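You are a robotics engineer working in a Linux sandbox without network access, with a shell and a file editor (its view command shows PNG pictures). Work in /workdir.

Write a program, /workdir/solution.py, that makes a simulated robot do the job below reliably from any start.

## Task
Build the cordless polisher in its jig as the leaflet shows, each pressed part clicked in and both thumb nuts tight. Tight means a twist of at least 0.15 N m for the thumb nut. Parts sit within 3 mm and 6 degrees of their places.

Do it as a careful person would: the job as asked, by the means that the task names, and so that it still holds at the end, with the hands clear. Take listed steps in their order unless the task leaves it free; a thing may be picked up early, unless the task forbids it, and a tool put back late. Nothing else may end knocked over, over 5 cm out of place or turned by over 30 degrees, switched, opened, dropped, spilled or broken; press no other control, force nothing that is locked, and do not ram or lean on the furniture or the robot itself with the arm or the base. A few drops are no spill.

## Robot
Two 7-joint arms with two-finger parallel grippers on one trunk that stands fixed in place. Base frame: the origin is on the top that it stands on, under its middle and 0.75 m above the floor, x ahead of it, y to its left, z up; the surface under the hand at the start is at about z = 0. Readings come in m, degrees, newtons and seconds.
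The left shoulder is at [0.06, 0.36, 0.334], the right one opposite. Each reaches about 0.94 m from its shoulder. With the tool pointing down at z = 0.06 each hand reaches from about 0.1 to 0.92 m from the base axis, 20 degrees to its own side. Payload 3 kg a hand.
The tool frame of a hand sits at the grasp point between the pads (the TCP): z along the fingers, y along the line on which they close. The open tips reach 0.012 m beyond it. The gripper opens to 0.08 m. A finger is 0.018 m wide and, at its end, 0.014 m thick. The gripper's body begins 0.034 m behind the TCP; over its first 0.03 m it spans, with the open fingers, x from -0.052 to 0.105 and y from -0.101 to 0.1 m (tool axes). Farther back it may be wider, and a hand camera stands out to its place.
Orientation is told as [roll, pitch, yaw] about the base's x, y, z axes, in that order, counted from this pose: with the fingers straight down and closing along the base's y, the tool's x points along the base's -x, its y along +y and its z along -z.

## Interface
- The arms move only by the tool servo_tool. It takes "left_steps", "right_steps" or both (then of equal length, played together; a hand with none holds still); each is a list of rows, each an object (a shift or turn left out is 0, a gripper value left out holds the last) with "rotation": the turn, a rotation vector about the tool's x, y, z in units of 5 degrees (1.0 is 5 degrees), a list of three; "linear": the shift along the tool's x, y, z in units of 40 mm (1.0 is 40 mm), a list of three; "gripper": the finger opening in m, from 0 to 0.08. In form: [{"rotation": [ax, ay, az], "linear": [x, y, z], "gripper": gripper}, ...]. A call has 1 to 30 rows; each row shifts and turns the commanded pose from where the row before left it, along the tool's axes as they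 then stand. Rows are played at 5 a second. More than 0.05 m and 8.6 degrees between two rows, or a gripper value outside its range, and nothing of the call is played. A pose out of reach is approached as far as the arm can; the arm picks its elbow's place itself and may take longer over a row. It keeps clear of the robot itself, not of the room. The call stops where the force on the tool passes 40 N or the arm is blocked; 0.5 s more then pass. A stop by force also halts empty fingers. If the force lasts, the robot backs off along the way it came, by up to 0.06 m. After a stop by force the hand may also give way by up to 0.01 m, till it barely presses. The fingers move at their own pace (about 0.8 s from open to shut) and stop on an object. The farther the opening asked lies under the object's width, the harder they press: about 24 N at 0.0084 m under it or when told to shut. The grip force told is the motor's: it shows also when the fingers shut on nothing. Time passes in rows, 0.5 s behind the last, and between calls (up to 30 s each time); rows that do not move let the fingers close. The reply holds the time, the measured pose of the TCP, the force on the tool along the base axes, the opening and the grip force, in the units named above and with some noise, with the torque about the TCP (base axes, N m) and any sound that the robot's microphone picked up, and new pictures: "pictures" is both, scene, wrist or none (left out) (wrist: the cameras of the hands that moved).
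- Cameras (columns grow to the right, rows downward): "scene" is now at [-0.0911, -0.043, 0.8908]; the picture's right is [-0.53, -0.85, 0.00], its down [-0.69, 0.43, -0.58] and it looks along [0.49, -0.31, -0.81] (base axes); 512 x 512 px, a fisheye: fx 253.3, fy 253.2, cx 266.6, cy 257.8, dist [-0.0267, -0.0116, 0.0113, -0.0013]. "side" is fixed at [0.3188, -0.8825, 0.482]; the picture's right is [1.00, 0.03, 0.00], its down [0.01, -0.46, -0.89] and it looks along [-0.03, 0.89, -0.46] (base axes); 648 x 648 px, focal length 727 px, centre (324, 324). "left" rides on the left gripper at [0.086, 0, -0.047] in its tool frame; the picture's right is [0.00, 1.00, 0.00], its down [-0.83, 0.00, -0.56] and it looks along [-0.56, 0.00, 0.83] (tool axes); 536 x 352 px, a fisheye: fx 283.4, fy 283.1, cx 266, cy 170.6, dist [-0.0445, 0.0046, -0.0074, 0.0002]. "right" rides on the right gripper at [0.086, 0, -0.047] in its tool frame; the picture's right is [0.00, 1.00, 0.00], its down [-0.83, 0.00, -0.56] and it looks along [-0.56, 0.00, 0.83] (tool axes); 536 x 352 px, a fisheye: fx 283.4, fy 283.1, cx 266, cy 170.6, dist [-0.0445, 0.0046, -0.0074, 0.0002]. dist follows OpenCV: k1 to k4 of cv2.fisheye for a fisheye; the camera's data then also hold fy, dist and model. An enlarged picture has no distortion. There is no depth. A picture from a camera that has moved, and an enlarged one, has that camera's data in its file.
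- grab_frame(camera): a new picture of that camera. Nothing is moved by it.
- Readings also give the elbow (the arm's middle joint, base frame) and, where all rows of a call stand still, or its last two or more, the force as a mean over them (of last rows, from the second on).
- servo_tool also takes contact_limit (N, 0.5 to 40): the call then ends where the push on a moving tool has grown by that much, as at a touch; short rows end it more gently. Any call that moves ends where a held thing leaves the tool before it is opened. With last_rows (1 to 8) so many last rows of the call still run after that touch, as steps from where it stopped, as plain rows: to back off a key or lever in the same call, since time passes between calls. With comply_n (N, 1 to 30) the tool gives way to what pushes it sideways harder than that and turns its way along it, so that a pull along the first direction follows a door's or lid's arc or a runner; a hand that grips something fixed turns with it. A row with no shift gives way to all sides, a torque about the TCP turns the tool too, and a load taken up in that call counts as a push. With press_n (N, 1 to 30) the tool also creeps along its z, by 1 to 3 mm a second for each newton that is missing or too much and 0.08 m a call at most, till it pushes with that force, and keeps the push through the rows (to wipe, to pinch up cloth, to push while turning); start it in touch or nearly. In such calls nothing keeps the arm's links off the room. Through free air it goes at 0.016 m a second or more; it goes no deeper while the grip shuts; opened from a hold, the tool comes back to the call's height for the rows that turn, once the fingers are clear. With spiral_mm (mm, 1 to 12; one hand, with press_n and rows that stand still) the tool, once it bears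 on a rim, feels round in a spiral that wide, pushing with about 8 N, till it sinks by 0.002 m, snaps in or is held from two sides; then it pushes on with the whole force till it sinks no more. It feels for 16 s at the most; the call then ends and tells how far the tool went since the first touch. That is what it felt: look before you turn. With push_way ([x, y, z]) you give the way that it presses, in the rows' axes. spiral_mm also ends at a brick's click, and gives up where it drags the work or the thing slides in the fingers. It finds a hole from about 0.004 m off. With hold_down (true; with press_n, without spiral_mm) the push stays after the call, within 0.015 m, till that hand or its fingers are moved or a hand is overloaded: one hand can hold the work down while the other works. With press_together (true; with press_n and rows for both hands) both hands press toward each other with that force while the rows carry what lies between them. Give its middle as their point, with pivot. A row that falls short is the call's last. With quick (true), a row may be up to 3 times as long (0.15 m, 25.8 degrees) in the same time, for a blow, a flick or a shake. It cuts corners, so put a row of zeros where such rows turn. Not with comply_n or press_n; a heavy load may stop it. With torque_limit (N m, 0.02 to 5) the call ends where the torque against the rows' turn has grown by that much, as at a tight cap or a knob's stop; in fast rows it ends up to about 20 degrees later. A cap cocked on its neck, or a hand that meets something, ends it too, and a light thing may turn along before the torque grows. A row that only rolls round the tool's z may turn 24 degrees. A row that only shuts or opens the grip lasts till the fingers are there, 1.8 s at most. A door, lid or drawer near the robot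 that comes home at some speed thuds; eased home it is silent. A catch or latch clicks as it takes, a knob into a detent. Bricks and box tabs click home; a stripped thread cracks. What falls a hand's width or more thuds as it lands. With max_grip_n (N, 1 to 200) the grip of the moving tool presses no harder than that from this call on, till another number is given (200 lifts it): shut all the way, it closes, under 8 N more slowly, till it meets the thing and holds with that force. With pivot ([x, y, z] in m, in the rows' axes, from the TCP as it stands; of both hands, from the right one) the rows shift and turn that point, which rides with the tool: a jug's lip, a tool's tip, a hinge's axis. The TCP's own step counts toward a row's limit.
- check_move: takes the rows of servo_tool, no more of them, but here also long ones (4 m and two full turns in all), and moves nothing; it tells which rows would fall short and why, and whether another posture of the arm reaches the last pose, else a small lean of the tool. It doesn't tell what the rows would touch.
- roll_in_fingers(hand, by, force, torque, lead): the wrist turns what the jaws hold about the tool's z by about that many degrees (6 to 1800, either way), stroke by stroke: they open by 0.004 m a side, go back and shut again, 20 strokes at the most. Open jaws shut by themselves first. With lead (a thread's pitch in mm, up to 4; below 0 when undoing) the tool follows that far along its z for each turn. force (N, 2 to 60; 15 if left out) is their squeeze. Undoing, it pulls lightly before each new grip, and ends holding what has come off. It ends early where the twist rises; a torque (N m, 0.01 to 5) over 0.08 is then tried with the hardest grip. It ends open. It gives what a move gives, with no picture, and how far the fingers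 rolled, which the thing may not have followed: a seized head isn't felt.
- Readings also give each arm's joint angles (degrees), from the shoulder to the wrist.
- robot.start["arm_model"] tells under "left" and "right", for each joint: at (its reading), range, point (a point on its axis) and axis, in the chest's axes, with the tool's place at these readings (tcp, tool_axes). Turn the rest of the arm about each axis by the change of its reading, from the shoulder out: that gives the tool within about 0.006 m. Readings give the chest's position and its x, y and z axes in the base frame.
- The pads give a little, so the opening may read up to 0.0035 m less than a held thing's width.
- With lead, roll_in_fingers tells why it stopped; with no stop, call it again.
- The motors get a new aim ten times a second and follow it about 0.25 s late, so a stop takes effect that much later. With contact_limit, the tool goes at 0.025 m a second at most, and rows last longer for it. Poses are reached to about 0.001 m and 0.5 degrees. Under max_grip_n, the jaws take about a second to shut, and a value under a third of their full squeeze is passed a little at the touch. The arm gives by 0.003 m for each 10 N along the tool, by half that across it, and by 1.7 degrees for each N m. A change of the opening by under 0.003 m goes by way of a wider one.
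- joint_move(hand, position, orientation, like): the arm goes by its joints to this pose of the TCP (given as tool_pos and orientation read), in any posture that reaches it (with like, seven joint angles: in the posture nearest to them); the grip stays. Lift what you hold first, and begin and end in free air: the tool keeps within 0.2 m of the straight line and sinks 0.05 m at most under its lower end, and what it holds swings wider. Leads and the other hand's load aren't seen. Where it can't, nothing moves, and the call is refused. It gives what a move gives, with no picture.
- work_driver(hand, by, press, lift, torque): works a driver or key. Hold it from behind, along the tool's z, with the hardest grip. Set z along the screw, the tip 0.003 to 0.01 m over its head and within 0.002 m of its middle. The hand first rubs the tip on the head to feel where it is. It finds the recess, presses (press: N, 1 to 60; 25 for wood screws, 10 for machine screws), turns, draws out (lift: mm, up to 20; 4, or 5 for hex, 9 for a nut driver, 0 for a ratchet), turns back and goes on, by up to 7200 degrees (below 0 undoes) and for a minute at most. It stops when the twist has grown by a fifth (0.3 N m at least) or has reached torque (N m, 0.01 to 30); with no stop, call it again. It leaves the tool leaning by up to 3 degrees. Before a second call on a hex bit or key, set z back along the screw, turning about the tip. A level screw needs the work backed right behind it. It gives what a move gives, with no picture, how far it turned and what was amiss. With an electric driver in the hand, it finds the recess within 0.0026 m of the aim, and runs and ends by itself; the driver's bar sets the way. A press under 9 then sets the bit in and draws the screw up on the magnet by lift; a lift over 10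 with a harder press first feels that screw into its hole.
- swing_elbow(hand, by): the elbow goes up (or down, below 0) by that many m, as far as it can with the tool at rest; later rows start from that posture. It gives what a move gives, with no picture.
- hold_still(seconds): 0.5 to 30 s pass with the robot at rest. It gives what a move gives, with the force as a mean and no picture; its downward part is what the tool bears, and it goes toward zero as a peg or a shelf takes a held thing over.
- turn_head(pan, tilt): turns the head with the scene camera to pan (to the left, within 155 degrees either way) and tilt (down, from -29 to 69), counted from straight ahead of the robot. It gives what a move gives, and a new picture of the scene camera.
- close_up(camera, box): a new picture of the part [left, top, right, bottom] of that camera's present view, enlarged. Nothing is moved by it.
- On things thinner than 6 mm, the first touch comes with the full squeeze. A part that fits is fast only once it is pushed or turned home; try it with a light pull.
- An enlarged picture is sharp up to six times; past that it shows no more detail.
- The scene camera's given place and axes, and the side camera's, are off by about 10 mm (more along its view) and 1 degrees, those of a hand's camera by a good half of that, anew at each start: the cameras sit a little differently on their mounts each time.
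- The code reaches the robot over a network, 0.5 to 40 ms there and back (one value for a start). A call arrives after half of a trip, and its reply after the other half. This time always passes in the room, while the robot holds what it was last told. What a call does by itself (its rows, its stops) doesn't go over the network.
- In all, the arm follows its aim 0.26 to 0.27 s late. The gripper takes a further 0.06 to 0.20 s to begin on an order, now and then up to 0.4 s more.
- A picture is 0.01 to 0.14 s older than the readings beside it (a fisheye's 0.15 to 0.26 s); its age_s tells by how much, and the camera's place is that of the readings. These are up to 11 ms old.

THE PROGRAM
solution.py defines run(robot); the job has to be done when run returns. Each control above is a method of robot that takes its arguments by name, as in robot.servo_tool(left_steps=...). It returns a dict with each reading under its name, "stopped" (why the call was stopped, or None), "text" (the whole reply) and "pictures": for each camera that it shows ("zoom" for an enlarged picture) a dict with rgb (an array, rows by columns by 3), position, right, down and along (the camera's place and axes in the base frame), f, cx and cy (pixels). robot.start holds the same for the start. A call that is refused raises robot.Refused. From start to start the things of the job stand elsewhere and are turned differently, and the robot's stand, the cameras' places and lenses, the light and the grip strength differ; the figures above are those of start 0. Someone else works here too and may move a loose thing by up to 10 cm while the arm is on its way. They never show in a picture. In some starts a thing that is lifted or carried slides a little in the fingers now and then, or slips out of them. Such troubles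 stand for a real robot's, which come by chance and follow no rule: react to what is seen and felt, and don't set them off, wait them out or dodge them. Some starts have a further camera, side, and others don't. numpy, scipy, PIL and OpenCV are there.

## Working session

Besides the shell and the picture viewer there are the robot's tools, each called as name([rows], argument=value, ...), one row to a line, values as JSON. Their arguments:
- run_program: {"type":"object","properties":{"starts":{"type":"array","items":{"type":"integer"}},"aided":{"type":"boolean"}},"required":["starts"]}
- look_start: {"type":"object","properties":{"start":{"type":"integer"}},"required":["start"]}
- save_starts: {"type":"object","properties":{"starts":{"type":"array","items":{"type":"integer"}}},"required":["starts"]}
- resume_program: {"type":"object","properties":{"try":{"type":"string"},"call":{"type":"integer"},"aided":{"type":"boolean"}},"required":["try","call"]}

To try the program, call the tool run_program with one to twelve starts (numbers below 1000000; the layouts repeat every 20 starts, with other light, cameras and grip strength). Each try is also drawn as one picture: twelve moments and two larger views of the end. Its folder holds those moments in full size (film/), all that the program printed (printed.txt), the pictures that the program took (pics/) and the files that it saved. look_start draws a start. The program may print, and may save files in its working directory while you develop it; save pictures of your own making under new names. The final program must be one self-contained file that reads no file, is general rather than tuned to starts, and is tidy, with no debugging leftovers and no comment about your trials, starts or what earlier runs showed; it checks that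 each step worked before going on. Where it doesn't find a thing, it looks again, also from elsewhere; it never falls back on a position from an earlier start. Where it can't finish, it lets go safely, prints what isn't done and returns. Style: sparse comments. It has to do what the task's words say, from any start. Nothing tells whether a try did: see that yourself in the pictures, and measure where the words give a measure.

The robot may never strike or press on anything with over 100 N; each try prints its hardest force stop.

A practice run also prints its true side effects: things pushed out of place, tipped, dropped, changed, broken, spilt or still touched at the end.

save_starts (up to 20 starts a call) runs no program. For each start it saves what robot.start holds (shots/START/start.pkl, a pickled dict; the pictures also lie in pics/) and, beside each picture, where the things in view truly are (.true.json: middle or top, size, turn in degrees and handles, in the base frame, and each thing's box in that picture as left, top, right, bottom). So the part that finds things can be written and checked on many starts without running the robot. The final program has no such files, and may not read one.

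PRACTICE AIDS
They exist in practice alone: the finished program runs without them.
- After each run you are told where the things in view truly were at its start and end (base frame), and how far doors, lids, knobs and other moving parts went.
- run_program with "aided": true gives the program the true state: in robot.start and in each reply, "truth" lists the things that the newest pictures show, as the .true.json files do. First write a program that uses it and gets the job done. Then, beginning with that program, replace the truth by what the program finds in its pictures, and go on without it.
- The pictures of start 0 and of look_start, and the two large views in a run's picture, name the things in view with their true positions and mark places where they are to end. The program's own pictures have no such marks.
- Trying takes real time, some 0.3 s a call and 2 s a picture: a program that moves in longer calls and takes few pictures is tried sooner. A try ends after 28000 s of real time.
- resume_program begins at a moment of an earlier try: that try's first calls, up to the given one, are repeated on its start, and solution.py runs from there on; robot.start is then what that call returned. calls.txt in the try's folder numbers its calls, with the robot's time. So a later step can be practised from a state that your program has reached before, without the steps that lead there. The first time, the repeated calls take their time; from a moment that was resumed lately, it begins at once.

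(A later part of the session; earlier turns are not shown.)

```bash
cd /workdir; cat dev/p2_arm.py; cat dev/exp.py dev/build.py
```

```text
# ---------------------------------------------------------------- the arms

HAND_BOXES = [(32, 32, 101, 34), (52, 0, 35, 34), (0, 105, 18, 34), (125, 125, 125, 165)]  # behind, ahead, aside, above


class Trouble(Exception):
    pass


def hand_pose(position, yaw, lean=0.0):
    return pose(position, rot('ZY', [yaw, lean]) @ DOWN)


def hang(tool, points=None):
    """How far the hand, or points that it holds, reach down under the TCP."""
    if points is None:
        points = [[x, 0, -above] for behind, ahead, _, above in HAND_BOXES + [(9, 9, 0, -TIP)] for x in (-behind, ahead)]
    return float(-(points @ tool[2, :3]).min())


def around(tool, points):
    return points[spacing(points, tool[:3, 3]) < 135 + 200 * np.hypot(*tool[:2, 2])]


def clearance(tool, opening, points, load=None):
    """The least distance, up to 12, from the hand with its load, or from their way down, to any of the points."""
    bottom = tool[2, 3] - max(hang(tool), hang(tool, load))
    x, y, z = apply(np.linalg.inv(tool), points[points[:, 2] > bottom - 12]).T
    y = abs(y)
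    boxes = [(b, a, -w, w, -above) for b, a, w, above in HAND_BOXES]
    boxes += [(w, w, opening / 2, opening / 2 + t, end) for w, t, end in ((9, 15, TIP), (10, 20, -4), (11, 27, -16))]
    if load is not None:
        boxes.append((-load[:, 0].min(), load[:, 0].max(), 0, abs(load[:, 1]).max(), load[:, 2].max()))
    gaps = [np.linalg.norm(np.maximum([np.maximum(-behind - x, x - ahead), np.maximum(near - y, y - far), z - end], 0), axis=0)
            for behind, ahead, near, far, end in boxes]
    return float(np.min(gaps, initial=12))


def room_for(tool, opening, points, load=None):
    """The clearance of a hand that comes straight down, however it leans."""
    heights = (0, 12, 24, 36) if tool[2, 2] > -0.95 else (0,)
    return min(clearance(moved(tool, z * UP), opening, points, load) for z in heights)


class Link:
    """The robot, its latest readings and what it has heard."""

    def __init__(self, robot):
        self.robot, self.reply = robot, dict(robot.start)
        self.events = set()

    def __call__(self, control, **arguments):
        DEV.count += 1  #DEV
        try:
            reply = getattr(self.robot, control)(**arguments)
        except self.robot.Refused as refusal:
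            raise Trouble(f'{control} was refused: {refusal}')
        self.reply.update(reply)
        for line in reply['text'].splitlines():
            if line.startswith('heard'):
                self.events.update(sound for sound in ('snap', 'pop') if sound in line)
        if 'left the tool' in (reply['stopped'] or ''):
            self.events.add('left the tool')
        DEV.note(self, control, arguments, reply)  #DEV
        return reply

    def noticed(self, event):
        """Whether this has happened since it was last asked. A part snaps home and pops loose."""
        came = event in self.events
        self.events.discard(event)
        return came


class Arm:
    """Each arm works across the robot's middle, as neither can reach down beside its own foot."""

    def __init__(self, link, hand):
        self.link, self.hand = link, hand
        self.side = 1 if hand == 'right' else -1
        self.foot = np.array([60.0, -360.0 * self.side])
        self.lens = link.robot.start['pictures'][hand]
        self.mount, self.white = np.zeros(6), None

    def reading(self, name):
        return np.array(self.link.reply[f'{self.hand}_{name}'], float)

    @property
    def tool(self):
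        return pose(self.reading('tool_pos') * 1000, rot('xyz', self.reading('orientation')) @ DOWN)

    @property
    def gap(self):
        return float(self.reading('finger_gap')) * 1000

    def unwound(self, yaw):
        return self.side * (wrap(self.side * yaw - 95) + 95)

    def angles(self, T):
        yaw, lean, roll = Rot.from_matrix(T[:3, :3] @ DOWN).as_euler('ZYX', degrees=True)
        return np.array([self.unwound(yaw), lean, roll])

    def bearing(self, point):
        """The direction from the arm's foot to a point, counted toward the far side."""
        return np.degrees(np.arctan2(self.side * (point[1] - self.foot[1]), point[0] - self.foot[0]))

    def twist(self, tool):
        return self.side * self.angles(tool)[0] - self.bearing(tool[:3, 3])

    def outward(self, housing):
        """The housing's middle, with x along it toward the side on which this arm works."""
        return housing @ flat([0, 0, 0], 0 if housing[1, 0] * self.side > 0 else 180)

    def path(self, goals, step=40.0, turn=8.0):
        """The poses from here through the goals, at most a step and a turn apart."""
        path = [self.tool]
        for goal in goals:
            start, a, b = path[-1][:3, 3], self.angles(path[-1]), self.angles(goal)
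            count = int(np.ceil(max(np.linalg.norm(goal[:3, 3] - start) / step, np.linalg.norm(b - a) / turn, 1) - 0.01))
            path += [pose(start + k * (goal[:3, 3] - start), rot('ZYX', a + k * (b - a)) @ DOWN)
                     for k in np.arange(1, count + 1) / count]
        return path

    def rows(self, goals, step=40.0, turn=8.0):
        path = self.path(goals, step, turn)
        changes = [np.linalg.inv(before) @ after for before, after in zip(path, path[1:])]
        return [{'linear': (change[:3, 3] / 40).tolist(),
                 'rotation': (Rot.from_matrix(change[:3, :3]).as_rotvec(degrees=True) / 5).tolist()} for change in changes]

    def plumb(self, drop, step):
        """Rows straight down (up below 0) that leave the rest of the commanded pose alone."""
        count = int(np.ceil(abs(drop) / step))
        return [{'linear': (-self.tool[2, :3] * drop / count / 40).tolist()} for _ in range(count)]

    def play(self, rows, **options):
        """Plays rows. True if a touch or a twist that was asked for ended them; other stops are trouble."""
        for i in range(0, len(rows), 30):
            stopped = self.link('servo_tool', **{f'{self.hand}_steps': rows[i:i + 30]}, **options)['stopped']
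            if stopped and (not options or any(word in stopped for word in ('left the', 'slipped', 'blocked'))):
                raise Trouble(stopped)
            if stopped:
                return True
        return False

    def reaches(self, goals):
        rows = self.rows(goals, 120, 40)
        if len(rows) > 30:
            return self.reaches(goals[::-2][::-1])
        return 'every row is in reach' in self.link('check_move', **{f'{self.hand}_steps': rows})['text']

    def move(self, *goals, step=40.0, opening=None, rest=0):
        rows = self.rows(goals, step)
        if opening is not None:
            rows[0]['gripper'] = min(opening, 80) / 1000
        for _ in range(2):
            self.play(rows + [{}] * rest)
            short = np.linalg.norm(self.tool[:3, 3] - goals[-1][:3, 3])
            if short > 4: log('   SHORT', self.tool[:3, 3] - goals[-1][:3, 3], self.reading('joint angles'), [l for l in self.link.reply['text'].splitlines() if not l.startswith(('left', 'right', 'chest', 'head'))])  #DEV
            if short < 7:
                return
            if short > 40:
                break
            rows = self.rows(goals[-1:], 10)
        raise Trouble('the arm fell short')

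    def settle(self, goal, points=((0, 0, TIP),), within=0.3):
        """Corrects the pose until the given points of the tool are over their places."""
        for tries_left in range(5, -1, -1):
            off = apply(goal, points) - apply(self.tool, points)
            if abs(off).max() > 8:
                raise Trouble('the arm fell short')
            if not tries_left or np.hypot(*off[:, :2].T).max() < within + 0.06 * (5 - tries_left):
                log('   settle', 5 - tries_left, off.ravel())  #DEV
                return
            self.play([{name: [0.7 * v for v in values] for name, values in row.items()} for row in self.rows([goal])])

    def descend(self, z, limit, step=1.5):
        """Goes straight down to a height. True if it met something on the way."""
        drop = self.tool[2, 3] - z
        return drop > 0.1 and self.play(self.plumb(drop, step), contact_limit=limit)

    def feel_for_hole(self):
        before = self.tool
        self.play([{}] * 5, press_n=6, spiral_mm=3, push_way=(-before[2, :3]).tolist())
        *aside, rise = (self.tool - before)[:3, 3]
        log('   SPIRAL', (self.tool - before)[:3, 3])  #DEV
        if np.hypot(*aside) > 4.5 and not (rise < -4 and 'snap' in self.link.events):
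            raise Trouble('the hand slid off while feeling for the hole')

    def sweep(self, shift):
        """Moves sideways, pressing down lightly, with a grip so slack that what is held can turn in it."""
        try:
            self.play([{'gripper': 0}, {}, {}], max_grip_n=4)
            self.play([{}] * 2 + self.rows([moved(self.tool, shift)], 2), press_n=3, push_way=(-self.tool[2, :3]).tolist())
        finally:
            self.play([{'gripper': (self.gap + 12) / 1000}], max_grip_n=200)

    def rise(self, z, gently=0.0):
        height = z - self.tool[2, 3]
        if height > 1:
            gently = min(gently, height)
            self.play(self.plumb(-gently, 5) + self.plumb(gently - height, 30))
        height, way = z - self.tool[2, 3], (self.over_work(z) - self.tool)[:3, 3] * [1, 1, 0]
        if height > 10:  # folded up or stretched out, the arm only gets higher on a slant
            log('   SLANT', self.tool[:3, 3], height)  #DEV
            self.play(self.rows([moved(self.tool, height * (UP + 0.7 * way / max(np.linalg.norm(way), 1)))], 20))

    def grip(self, opening):
        self.play([{'gripper': min(opening, 80) / 1000}])

    def holds(self, width):
        return abs(self.gap - width + 1) < 4 and self.reading('gripper_force') > 3

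    def swing(self, T, like):
        orientation = Rot.from_matrix(T[:3, :3] @ DOWN).as_euler('xyz', degrees=True).tolist()
        for tries_left in (2, 1, 0):
            try:
                return self.link('joint_move', hand=self.hand, position=(T[:3, 3] / 1000).tolist(),
                                 orientation=orientation, like=like)
            except Trouble as trouble:
                log('TROUBLE swing', trouble)  #DEV
                if not tries_left:
                    raise

    def over_work(self, z):
        return hand_pose([300, 130 * self.side, z], 90 * self.side)

    def come(self, z):
        """Goes over the work with the elbow up."""
        T = self.over_work(z)
        turn = self.bearing(T[:3, 3])
        self.swing(T, [turn, 5, 0, 122, 0, 53, turn - 90])

    def withdraw(self, z):
        """A swing by the joints dips, so the hand first goes well up; a stretched arm has to draw in for that."""
        self.rise(z)
        if self.side * self.tool[1, 3] > 150 or self.tool[2, 3] < z - 10:
            self.play(self.rows([self.over_work(z)]))
        self.come(z)

    def park(self):
        self.swing(hand_pose([200, -800 * self.side, 500], 0), [0, -36, -53, 111, -28, 92, -48])

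    def picture(self, u, v, half):
        height, width = self.lens['rgb'].shape[:2]
        u, v = int(np.clip(u, half, width - half)), int(np.clip(v, half, height - half))
        for _ in range(3):
            before = self.tool
            time.sleep(0.3)  # a picture is up to 0.26 s older than its readings
            reply = self.link('close_up', camera=self.hand, box=[u - half, v - half, u + half, v + half])
            if np.linalg.norm((self.tool - before)[:3, 3]) < 0.45:
                break
            log('   moving', (self.tool - before)[:3, 3])  #DEV
        view = View(reply['pictures']['zoom'], self.tool[:3, 3], self.mount, self.white)
        DEV.keep(self, view)  #DEV
        return view

    def look(self, point, radius):
        """An enlarged picture of what lies within `radius` of a point."""
        d = apply(np.linalg.inv(self.tool @ nudged(pose(CAMERA_AT, CAMERA_AXES), self.mount, CAMERA_AXES)), point)
        return self.picture(*to_pixels(self.lens, d), int(np.clip(self.lens['f'] * radius / np.linalg.norm(d), 45, 140)))

    def look_between_fingers(self):
        return self.picture(self.lens['cx'], np.inf, 115)

    def look_around(self):
        return self.picture(self.lens['cx'], 0, 140)
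"""exp.py file : dev build with run() replaced by the file's"""
import sys,subprocess
subprocess.run([sys.executable,'/workdir/dev/build.py','dev']+sys.argv[2:])
s=open('/workdir/solution.py').read()+open(sys.argv[1]).read()
compile(s,'x','exec'); open('/workdir/solution.py','w').write(s)
"""build.py dev|final [run_dir step_index]"""
import sys,re,pickle,base64,json
D='/workdir/dev/'
src=''.join(open(D+f).read() for f in ('p1_vision.py','p2_arm.py','p3_job.py'))
if sys.argv[1]=='final':
    src=''.join(l for l in src.splitlines(True) if '#DEV' not in l).replace('          self.begin()','        self.begin()')
else:
    src+=open(D+'p0_dev.py').read()
    if len(sys.argv)>2:
        run=sys.argv[2]; S=[]
        with open(run+'/states.pkl','rb') as f:
            while True:
                try: S.append(pickle.load(f))
                except EOFError: break
        call,s=[x for x in S if x[1]['done']==int(sys.argv[3])][0]
        import glob
        st=run.split('_start')[1].strip('/'); first=sorted(glob.glob(f'/workdir/runs/*_start{st}/pics/000_left.json'))[-1]
        s['lenses']=[json.load(open(first.replace('left',h))) for h in ('left','right')]
        src+=f'DEV.state = {base64.b64encode(pickle.dumps(s))!r}\n'
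        src=src.replace("link.robot.start['pictures'][hand]","None")
        print('resume at call',call)
open('/workdir/solution.py','w').write(src)
open('/workdir/dev/sol.py','w').write(src)
compile(src,'solution.py','exec')
```

```bash
cd /workdir; ls runs | grep 039; for r in 74 75; do echo == $r; awk '/== power button/,0' runs/039_start$r/log.txt | grep -v settle | cut -c1-220; done
```

```text
039_start66
039_start74
039_start75
039_start76
039_start77
039_start78
039_start79
039_start80
== 74
 590 == power button call 395
 592    pin 0.72 [0.2  0.83] [271.82 -56.52]
 592    plan [-165.    0.] [ 209.01 -119.48   21.3 ] False 31.0 tried 0 room 9.5
 596    inspect [(1.0, '[ 209.03 -119.76    6.1 ] 0.00', 'TRUE-off [-0.03 -0.24 -0.3 ] yaw -90.0 tilt 0')] [1.   0.37]
 600    grip [-0.33  0.06  1.  ] gap 15.9 41.8
 600    carry [20, 44, 47, 47, 47, 47, 47, 56, 59, 60, 60, 60] x [209. 247. 272.] 1.00
 604    hold 0.9 [ 0.59  0.07 -0.86] TRUE-off [0.43 0.3  0.7 ] yaw -15.0 tilt 0
 611    entry -4.3 4 False [ 0.4 -0.5 -0.4]
 613    *** heard: snap, pop call 416
 613    seat 0.5 [-1.1 -0.4 -0.4]
 617    placed 1.0 [0.68 0.91] 0.00 app 1.00 TRUE-off [0.38 0.35 0.5 ] yaw -15.0 tilt 0
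 622    pretamp spindle
 623    tamp spindle 17 0.1 [-0.9 -0.5 -0.2]
 629    pretamp speed
 631    tamp speed 17 0.1 [ 0.1 -0.3  0.7]
 637    pretamp button
 639    tamp button 17 -0.2 [-0.1 -0.1  3.2]
 639 == speed wheel call 436
 641    pin 0.67 [0.55 0.48] [272.25 -29.87]
 641    plan [-195.    0.] [208.79  60.13  21.3 ] False 30.0 tried 0 room 12.0
 645    inspect [(0.97, '[208.68  60.03   6.1 ] 0.00', 'TRUE-off [ 0.32 -0.03  0.4 ] yaw -90.0 tilt 0')] [0.97 0.62]
 651    grip [-0.08  0.47 -0.2 ] gap 14.7 41.9
 651    carry [14, 14, 14, 20, 23, 23, 23, 23, 23, 23, 23, 23, 17, 14, 14, 23, 44, 53, 56, 60, 60, 60] x [209. 192. 272.] 0.92
 658    hold 0.84 [ 0.85  0.09 -1.23] TRUE-off [-0.46 -0.05  0.1 ] yaw 15.0 tilt 0
 663    entry -4.3 4 False [0.  0.5 0.7]
 665    *** heard: snap call 459
 665    seat 0.0 [-0.9 -0.1 -0.2]
 668    placed 1.0 [0.58 0.61] 0.00 app 1.00 TRUE-off [ 0.3   0.35 -0.3 ] yaw 15.0 tilt 0
 668 == balance ring call 463
 681    pin 0.82 [0.37 1.28] [272.39  80.93]
 681    plan [150.   0.] [226.56 355.66  21.3 ] False 46.0 tried 3 room 12.0
 686    inspect [(0.96, '[226.76 355.33   6.1 ] 0.00', 'TRUE-off [ 0.24 -0.33 -0.1 ] yaw -90.0 tilt 0')] [0.95 0.26]
 691    grip [ 1.34 -1.23  1.5 ] gap 29.2 42.3
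 691    carry [14, 14, 14, 14, 14, 14, 14, 14, 23, 23, 23, 47, 71, 75, 75, 75] x [228. 253. 272.] 1.00
 697    hold 0.9 [-0.06 -0.13 -0.21] TRUE-off [-0.08 -0.   -0.01] yaw -157.0 tilt 0
 700    entry -4.7 4 False [-0.2 -0.5 -0.5]
 703    seat -0.4 [ 0.5 -0.9  4.7]
 707    placed 0.96 [0.34 0.98] 0.00 app 1.00 TRUE-off [ 0.98  0.35 -0.1 ] yaw -157.0 tilt 0
 707 == backing plate call 492
 722    pin 0.86 [0.86 0.88] [272.88  80.53]
 722    plan [-135.   -8.] [ 229.8  -344.32   27.43] False 64.0 tried 15 room 12.0
 727    inspect [(0.93, '[ 229.88 -345.26    6.1 ] 0.00', 'TRUE-off [0.12 0.26 0.4 ] yaw -90.0 tilt 0')] [0.93 0.28]
 732    grip [0.22 0.56 0.27] gap 48.3 41.7
 732    carry [13, 13, 13, 13, 16, 16, 16, 49, 61, 61, 61, 61, 61, 64, 64, 64, 64, 61, 61, 61, 76, 76, 76, 74] x [230. 253. 273.] 1.00
 739    hold 0.93 [ 0.34 -0.09 -0.47] TRUE-off [0.06 0.36 0.5 ] yaw -45.0 tilt 1
 741    eased 48.800000000000004 21.6
 746    entry -1.7 4 True [-1.   0.6 -1.3]
 747    *** heard: pop call 534
 749    *** heard: snap call 535
 749    seat 0.2 [ 0.9 -1.3  1. ]
 753    placed 0.73 [-0.09 -0.28] 0.00 app 1.00 TRUE-off [-0.02  0.35  1.4 ] yaw -46.0 tilt 0
 758    pretamp wheel
 760    tamp wheel 17 0.1 [-0.8  0.   2.1]
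 766    pretamp button
 767    tamp button 17 -0.2 [1.4 0.  3.4]
 768 == polishing pad call 549
 775    pin 0.84 [ 0.47 -0.12] [272.49  79.53]
 775    plan [-150.  -16.] [ 229.68 -428.45   28.31] False 70.0 tried 38 room 12.0
 780    inspect [(0.94, '[ 230.18 -429.96    6.1 ] 0.00', 'TRUE-off [-0.18 -0.04 -0.25] yaw -90.0 tilt 0')] [0.94 0.25]
 786    grip [0.72 0.16 1.69] gap 54.0 41.9
 786    carry [8, 8, 8, 8, 8, 8, 8, 8, 14, 17, 26, 44, 56, 56, 56, 56, 56, 59, 59, 59, 59, 59, 68, 80, 83, 84, 84, 84] x [231. 253. 272.] 1.00
 794    hold 0.94 [-0.26 -0.03 -0.48] TRUE-off [ 0.14 -0.44  0.35] yaw -30.0 tilt 0
 795    eased 54.1 22.6
 799    entry -3.4 4 False [ 0.9 -0.6  1. ]
 801    *** heard: snap call 609
 801    seat -0.1 [0.2 0.2 2.1]
 804    placed 0.83 [0.49 0.49] 0.00 app 1.00 TRUE-off [-0.02  0.35 -0.25] yaw -30.0 tilt 0
 809    pretamp pad
 810    tamp pad 17 0.2 [-0.2  1.2  1.8]
 815    pretamp wheel
 817    tamp wheel 17 -0.1 [-0.2  0.   2.4]
 822    pretamp button
 824    tamp button 17 -0.2 [ 0.  -1.2  2.7]
 825 PULL before {'earing': 16.0, 'e bush': 32.0, 'motor': 21.0, 'y pack': 20.0, ' shell': 31.0, 'e ring': 49.0, 'pindle': 39.0, 'ontrol': 32.0, 'switch': 32.0, 'mb nut': 49.0, ' wheel': 50.0, 'button': 50.0, ' plate': 7
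 832 PULL button grip 15.7 25.1 [-0.4 -0.3 -0.5]
 846 PULL button 1.4:2.1 1.4:0.3 2.2:-1.2 3.3:-0.5 4.4:0.3 5.1:0.5 5.1:-0.3 5.8:-0.2 7.0:-0.2 8.0:-0.8  {'earing': 16.0, 'e bush': 32.0, 'motor': 21.0, 'y pack': 20.0, ' shell': 31.0, 'e ring': 49.0, 'pindle': 39.0, 'ont
 862 PULL wheel grip 14.7 24.4 [-0.2  1.3  0.3]
 866    *** heard: pop call 664
 866 PULL wheel 0.0:0.5 1.0:-1.0 POP {'earing': 16.0, 'e bush': 32.0, 'motor': 21.0, 'y pack': 20.0, ' shell': 31.0, 'e ring': 49.0, 'pindle': 39.0, 'ontrol': 32.0, 'switch': 33.0, 'mb nut': 49.0, ' wheel': 52.0, 'button
 878 PULL pad grip 53.699999999999996 20.5 [ 0.3 -0.1  0.7]
 892 PULL pad 1.2:1.7 1.2:1.7 1.6:-3.4 3.4:-4.0 3.3:-3.3 4.0:-3.7 4.5:-3.6 5.3:-4.7 6.2:-3.2 6.2:-3.3  {'earing': 20.0, 'e bush': 38.0, 'motor': 25.0, 'y pack': 21.0, ' shell': 34.0, 'e ring': 54.0, 'pindle': 45.0, 'ontr
== 75
 615 == power button call 404
 617    pin 0.9 [ 0.09 -0.38] [271.78 -57.07]
 617    plan [-165.    0.] [ 209.13 -119.86   21.2 ] False 31.0 tried 0 room 9.5
 621    inspect [(1.0, '[ 209.33 -119.85    6.  ] 0.00', 'TRUE-off [-0.33 -0.15 -0.2 ] yaw -90.0 tilt 0')] [1.  0.3]
 625    grip [ 0.67 -0.05 -0.3 ] gap 15.9 23.7
 625    carry [26, 44, 47, 47, 47, 47, 47, 56, 56, 60, 60, 60] x [210. 247. 272.] 1.00
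 630    hold 0.87 [ 0.29  0.07 -0.92] TRUE-off [0.38 0.01 0.2 ] yaw -15.0 tilt 0
 634    entry -0.3 4 True [ 0.2 -0.4  0.8]
 635    entry -4.0 8 False [-0.7  0.6 -0.7]
 637    *** heard: pop, snap call 424
 637    seat -0.5 [-1.   0.9  4.5]
 642    placed 0.98 [ 0.44 -0.59] 0.00 app 1.00 TRUE-off [ 0.3  -0.31  0.6 ] yaw -15.0 tilt 0
 648    pretamp spindle
 649    tamp spindle 17 0.1 [0.  0.2 0.8]
 655    pretamp speed
 657    tamp speed 17 0.5 [0.3 0.8 4. ]
 662    pretamp button
 663    tamp button 17 -0.1 [-0.5 -0.6  2.6]
 664 == speed wheel call 443
 666    pin 0.83 [ 0.35 -0.5 ] [272.17 -30.19]
 666    plan [-195.    0.] [209.14  59.76  21.2 ] False 30.0 tried 0 room 12.0
 670    inspect [(0.96, '[208.69  59.92   6.  ] 0.00', 'TRUE-off [0.31 0.08 0.5 ] yaw -90.0 tilt 0')] [0.95]
 676    grip [-0.69 -0.12 -0.6 ] gap 15.0 24.3
 676    carry [14, 14, 14, 20, 23, 23, 23, 23, 23, 23, 23, 23, 17, 14, 14, 23, 44, 53, 56, 60, 60, 60] x [208. 192. 272.] 0.92
 683    hold 0.77 [ 0.82  0.07 -1.31] TRUE-off [0.13 0.5  1.  ] yaw 15.0 tilt 0
 687    entry -4.2 4 False [0.3 0.6 0.2]
 689    *** heard: snap call 466
 689    seat -0.0 [ 0.   0.5 -2.6]
 693    placed 0.95 [ 0.26 -0.57] 0.00 app 1.00 TRUE-off [ 0.18 -0.31 -0.2 ] yaw 15.0 tilt 0
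 693 == balance ring call 470
 705    pin 0.83 [ 0.48 -0.47] [272.79  79.83]
 705    plan [150.   0.] [226.66 355.15  21.2 ] False 46.0 tried 3 room 12.0
 711    inspect [(0.91, '[227.09 355.05   6.  ] 0.00', 'TRUE-off [-0.09 -0.05 -0.  ] yaw -90.0 tilt 0')] [0.9  0.12]
 716    grip [-0.39  0.95  0.6 ] gap 29.3 24.1
 716    carry [14, 14, 14, 14, 14, 14, 14, 14, 23, 23, 23, 47, 74, 75, 75, 75] x [227. 253. 273.] 1.00
 721    hold 0.91 [ 0.63 -0.56  0.07] TRUE-off [-0.31 -0.06 -0.  ] yaw -159.0 tilt 0
 727    entry -0.2 4 True [ 0.1  0.  -0.5]
 728    entry -0.2 8 True [-0.5 -1.3 -0.2]
 733    *** heard: pop call 498
 733    SPIRAL [  0.1   1.6 -25.1]
 734    seat 0.0 [-0.4 -1.8  6.4]
 738    placed 0.96 [ 1.09 -0.59] 0.00 app 1.00 TRUE-off [ 0.69 -0.31 -0.  ] yaw -159.0 tilt 0
 744    *** heard: snap call 506
 744    pretamp spindle
 746    tamp spindle 17 -0.0 [-0.1 -0.9  0.9]
 751    pretamp wheel
 753    tamp wheel 17 0.1 [-0.6 -0.3  1.4]
 758    pretamp button
 760    tamp button 17 -0.0 [ 0.2 -0.4  4.1]
 761 == backing plate call 518
 777    pin 0.81 [0.5  0.13] [272.81  80.44]
 777    plan [-135.   -8.] [ 229.98 -344.7    27.33] False 64.0 tried 15 room 12.0
 782    inspect [(0.95, '[ 229.9  -344.95    6.  ] 0.00', 'TRUE-off [ 0.1  -0.05  0.5 ] yaw -90.0 tilt 0')] [0.9  0.15]
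 787    grip [-0.6   1.25  1.27] gap 48.6 24.4
 787    carry [13, 13, 13, 13, 16, 16, 16, 49, 61, 61, 61, 61, 61, 64, 64, 64, 64, 61, 61, 61, 76, 76, 76, 74] x [229. 253. 273.] 1.00
 794    hold 0.96 [-0.03 -0.03 -0.41] TRUE-off [-0.69 -0.07  0.1 ] yaw -46.0 tilt 0
 796    eased 49.4 12.7
 800    entry -3.7 4 False [-0.1 -0.1 -0.4]
 801    *** heard: pop call 558
 802    *** heard: snap call 559
 802    seat 0.1 [ 0.4 -1.1 -0.6]
 806    placed 0.97 [0.46 0.1 ] 0.00 app 1.00 TRUE-off [ 0.69 -0.31  0.5 ] yaw -45.0 tilt 0
 810    pretamp wheel
 812    tamp wheel 17 -0.1 [-0.4 -0.3  1.9]
 817    pretamp button
 819    tamp button 17 -0.3 [-0.2 -0.4  3.4]
 819 == polishing pad call 571
 826    pin 0.87 [ 0.52 -0.04] [272.83  80.27]
 826    plan [-150.  -16.] [ 229.96 -429.17   28.21] False 70.0 tried 38 room 12.0
 831    inspect [(0.93, '[ 230.3  -429.99    6.  ] 0.00', 'TRUE-off [-0.3  -0.01 -0.15] yaw -90.0 tilt 0')] [0.93 0.25]
 837    grip [ 0.1   0.39 -0.41] gap 54.0 23.9
 837    carry [8, 8, 8, 8, 8, 8, 8, 8, 14, 20, 26, 44, 56, 56, 56, 56, 56, 59, 59, 59, 59, 59, 68, 80, 83, 84, 84, 84] x [230. 253. 273.] 1.00
 845    hold 0.92 [-0.47  0.05 -0.13] TRUE-off [ 0.71 -0.61 -0.15] yaw -31.0 tilt 0
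 846    eased 54.199999999999996 13.2
 850    entry -3.7 4 False [ 0.8 -0.8 -0.8]
 852    *** heard: snap call 632
 852    seat -0.0 [1.1 0.  1.9]
 855    placed 0.91 [0.67 0.25] 0.00 app 1.00 TRUE-off [ 0.69 -0.31 -0.15] yaw -30.0 tilt 0
 860    pretamp pad
 862    tamp pad 17 0.3 [0.5 0.9 3.5]
 867    pretamp wheel
 868    tamp wheel 17 0.1 [-0.6 -0.3  1.6]
 875    pretamp button
 877    tamp button 17 -0.2 [ 0.8 -0.4  2.8]
 878 PULL before {'earing': 16.0, 'e bush': 32.0, 'motor': 21.0, 'y pack': 20.0, ' shell': 31.0, 'e ring': 49.0, 'pindle': 39.0, 'ontrol': 32.0, 'switch': 31.0, 'mb nut': 49.0, ' wheel': 50.0, 'button': 50.0, ' plate': 7
 889 PULL button grip 15.9 13.9 [-0.5  0.6 -0.1]
 902 PULL button 0.0:0.2 1.4:0.6 2.0:0.5 2.0:-0.4 3.2:0.6 4.3:0.2 4.3:-0.1 5.1:-0.1 6.0:-0.3 7.0:0.1  {'earing': 16.0, 'e bush': 32.0, 'motor': 21.0, 'y pack': 20.0, ' shell': 31.0, 'e ring': 49.0, 'pindle': 39.0, 'ontro
 916 PULL wheel grip 15.2 13.9 [-0.3  0.4  1.1]
 922    *** heard: pop call 693
 922 PULL wheel 0.6:-1.2 0.6:-1.6 1.6:0.3 POP {'earing': 16.0, 'e bush': 32.0, 'motor': 21.0, 'y pack': 20.0, ' shell': 31.0, 'e ring': 49.0, 'pindle': 39.0, 'ontrol': 32.0, 'switch': 33.0, 'mb nut': 49.0, ' wheel': 52.0
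 935 PULL pad grip 54.4 14.2 [-0.2  0.3 -0.6]
 949 PULL pad 1.0:1.9 1.0:1.7 1.7:-3.5 2.4:-3.3 3.6:-4.5 4.1:-3.3 4.5:-4.2 4.9:-3.5 6.3:-4.1 6.8:-3.5  {'earing': 21.0, 'e bush': 39.0, 'motor': 26.0, 'y pack': 21.0, ' shell': 34.0, 'e ring': 54.0, 'pindle': 46.0, 'ontr
```

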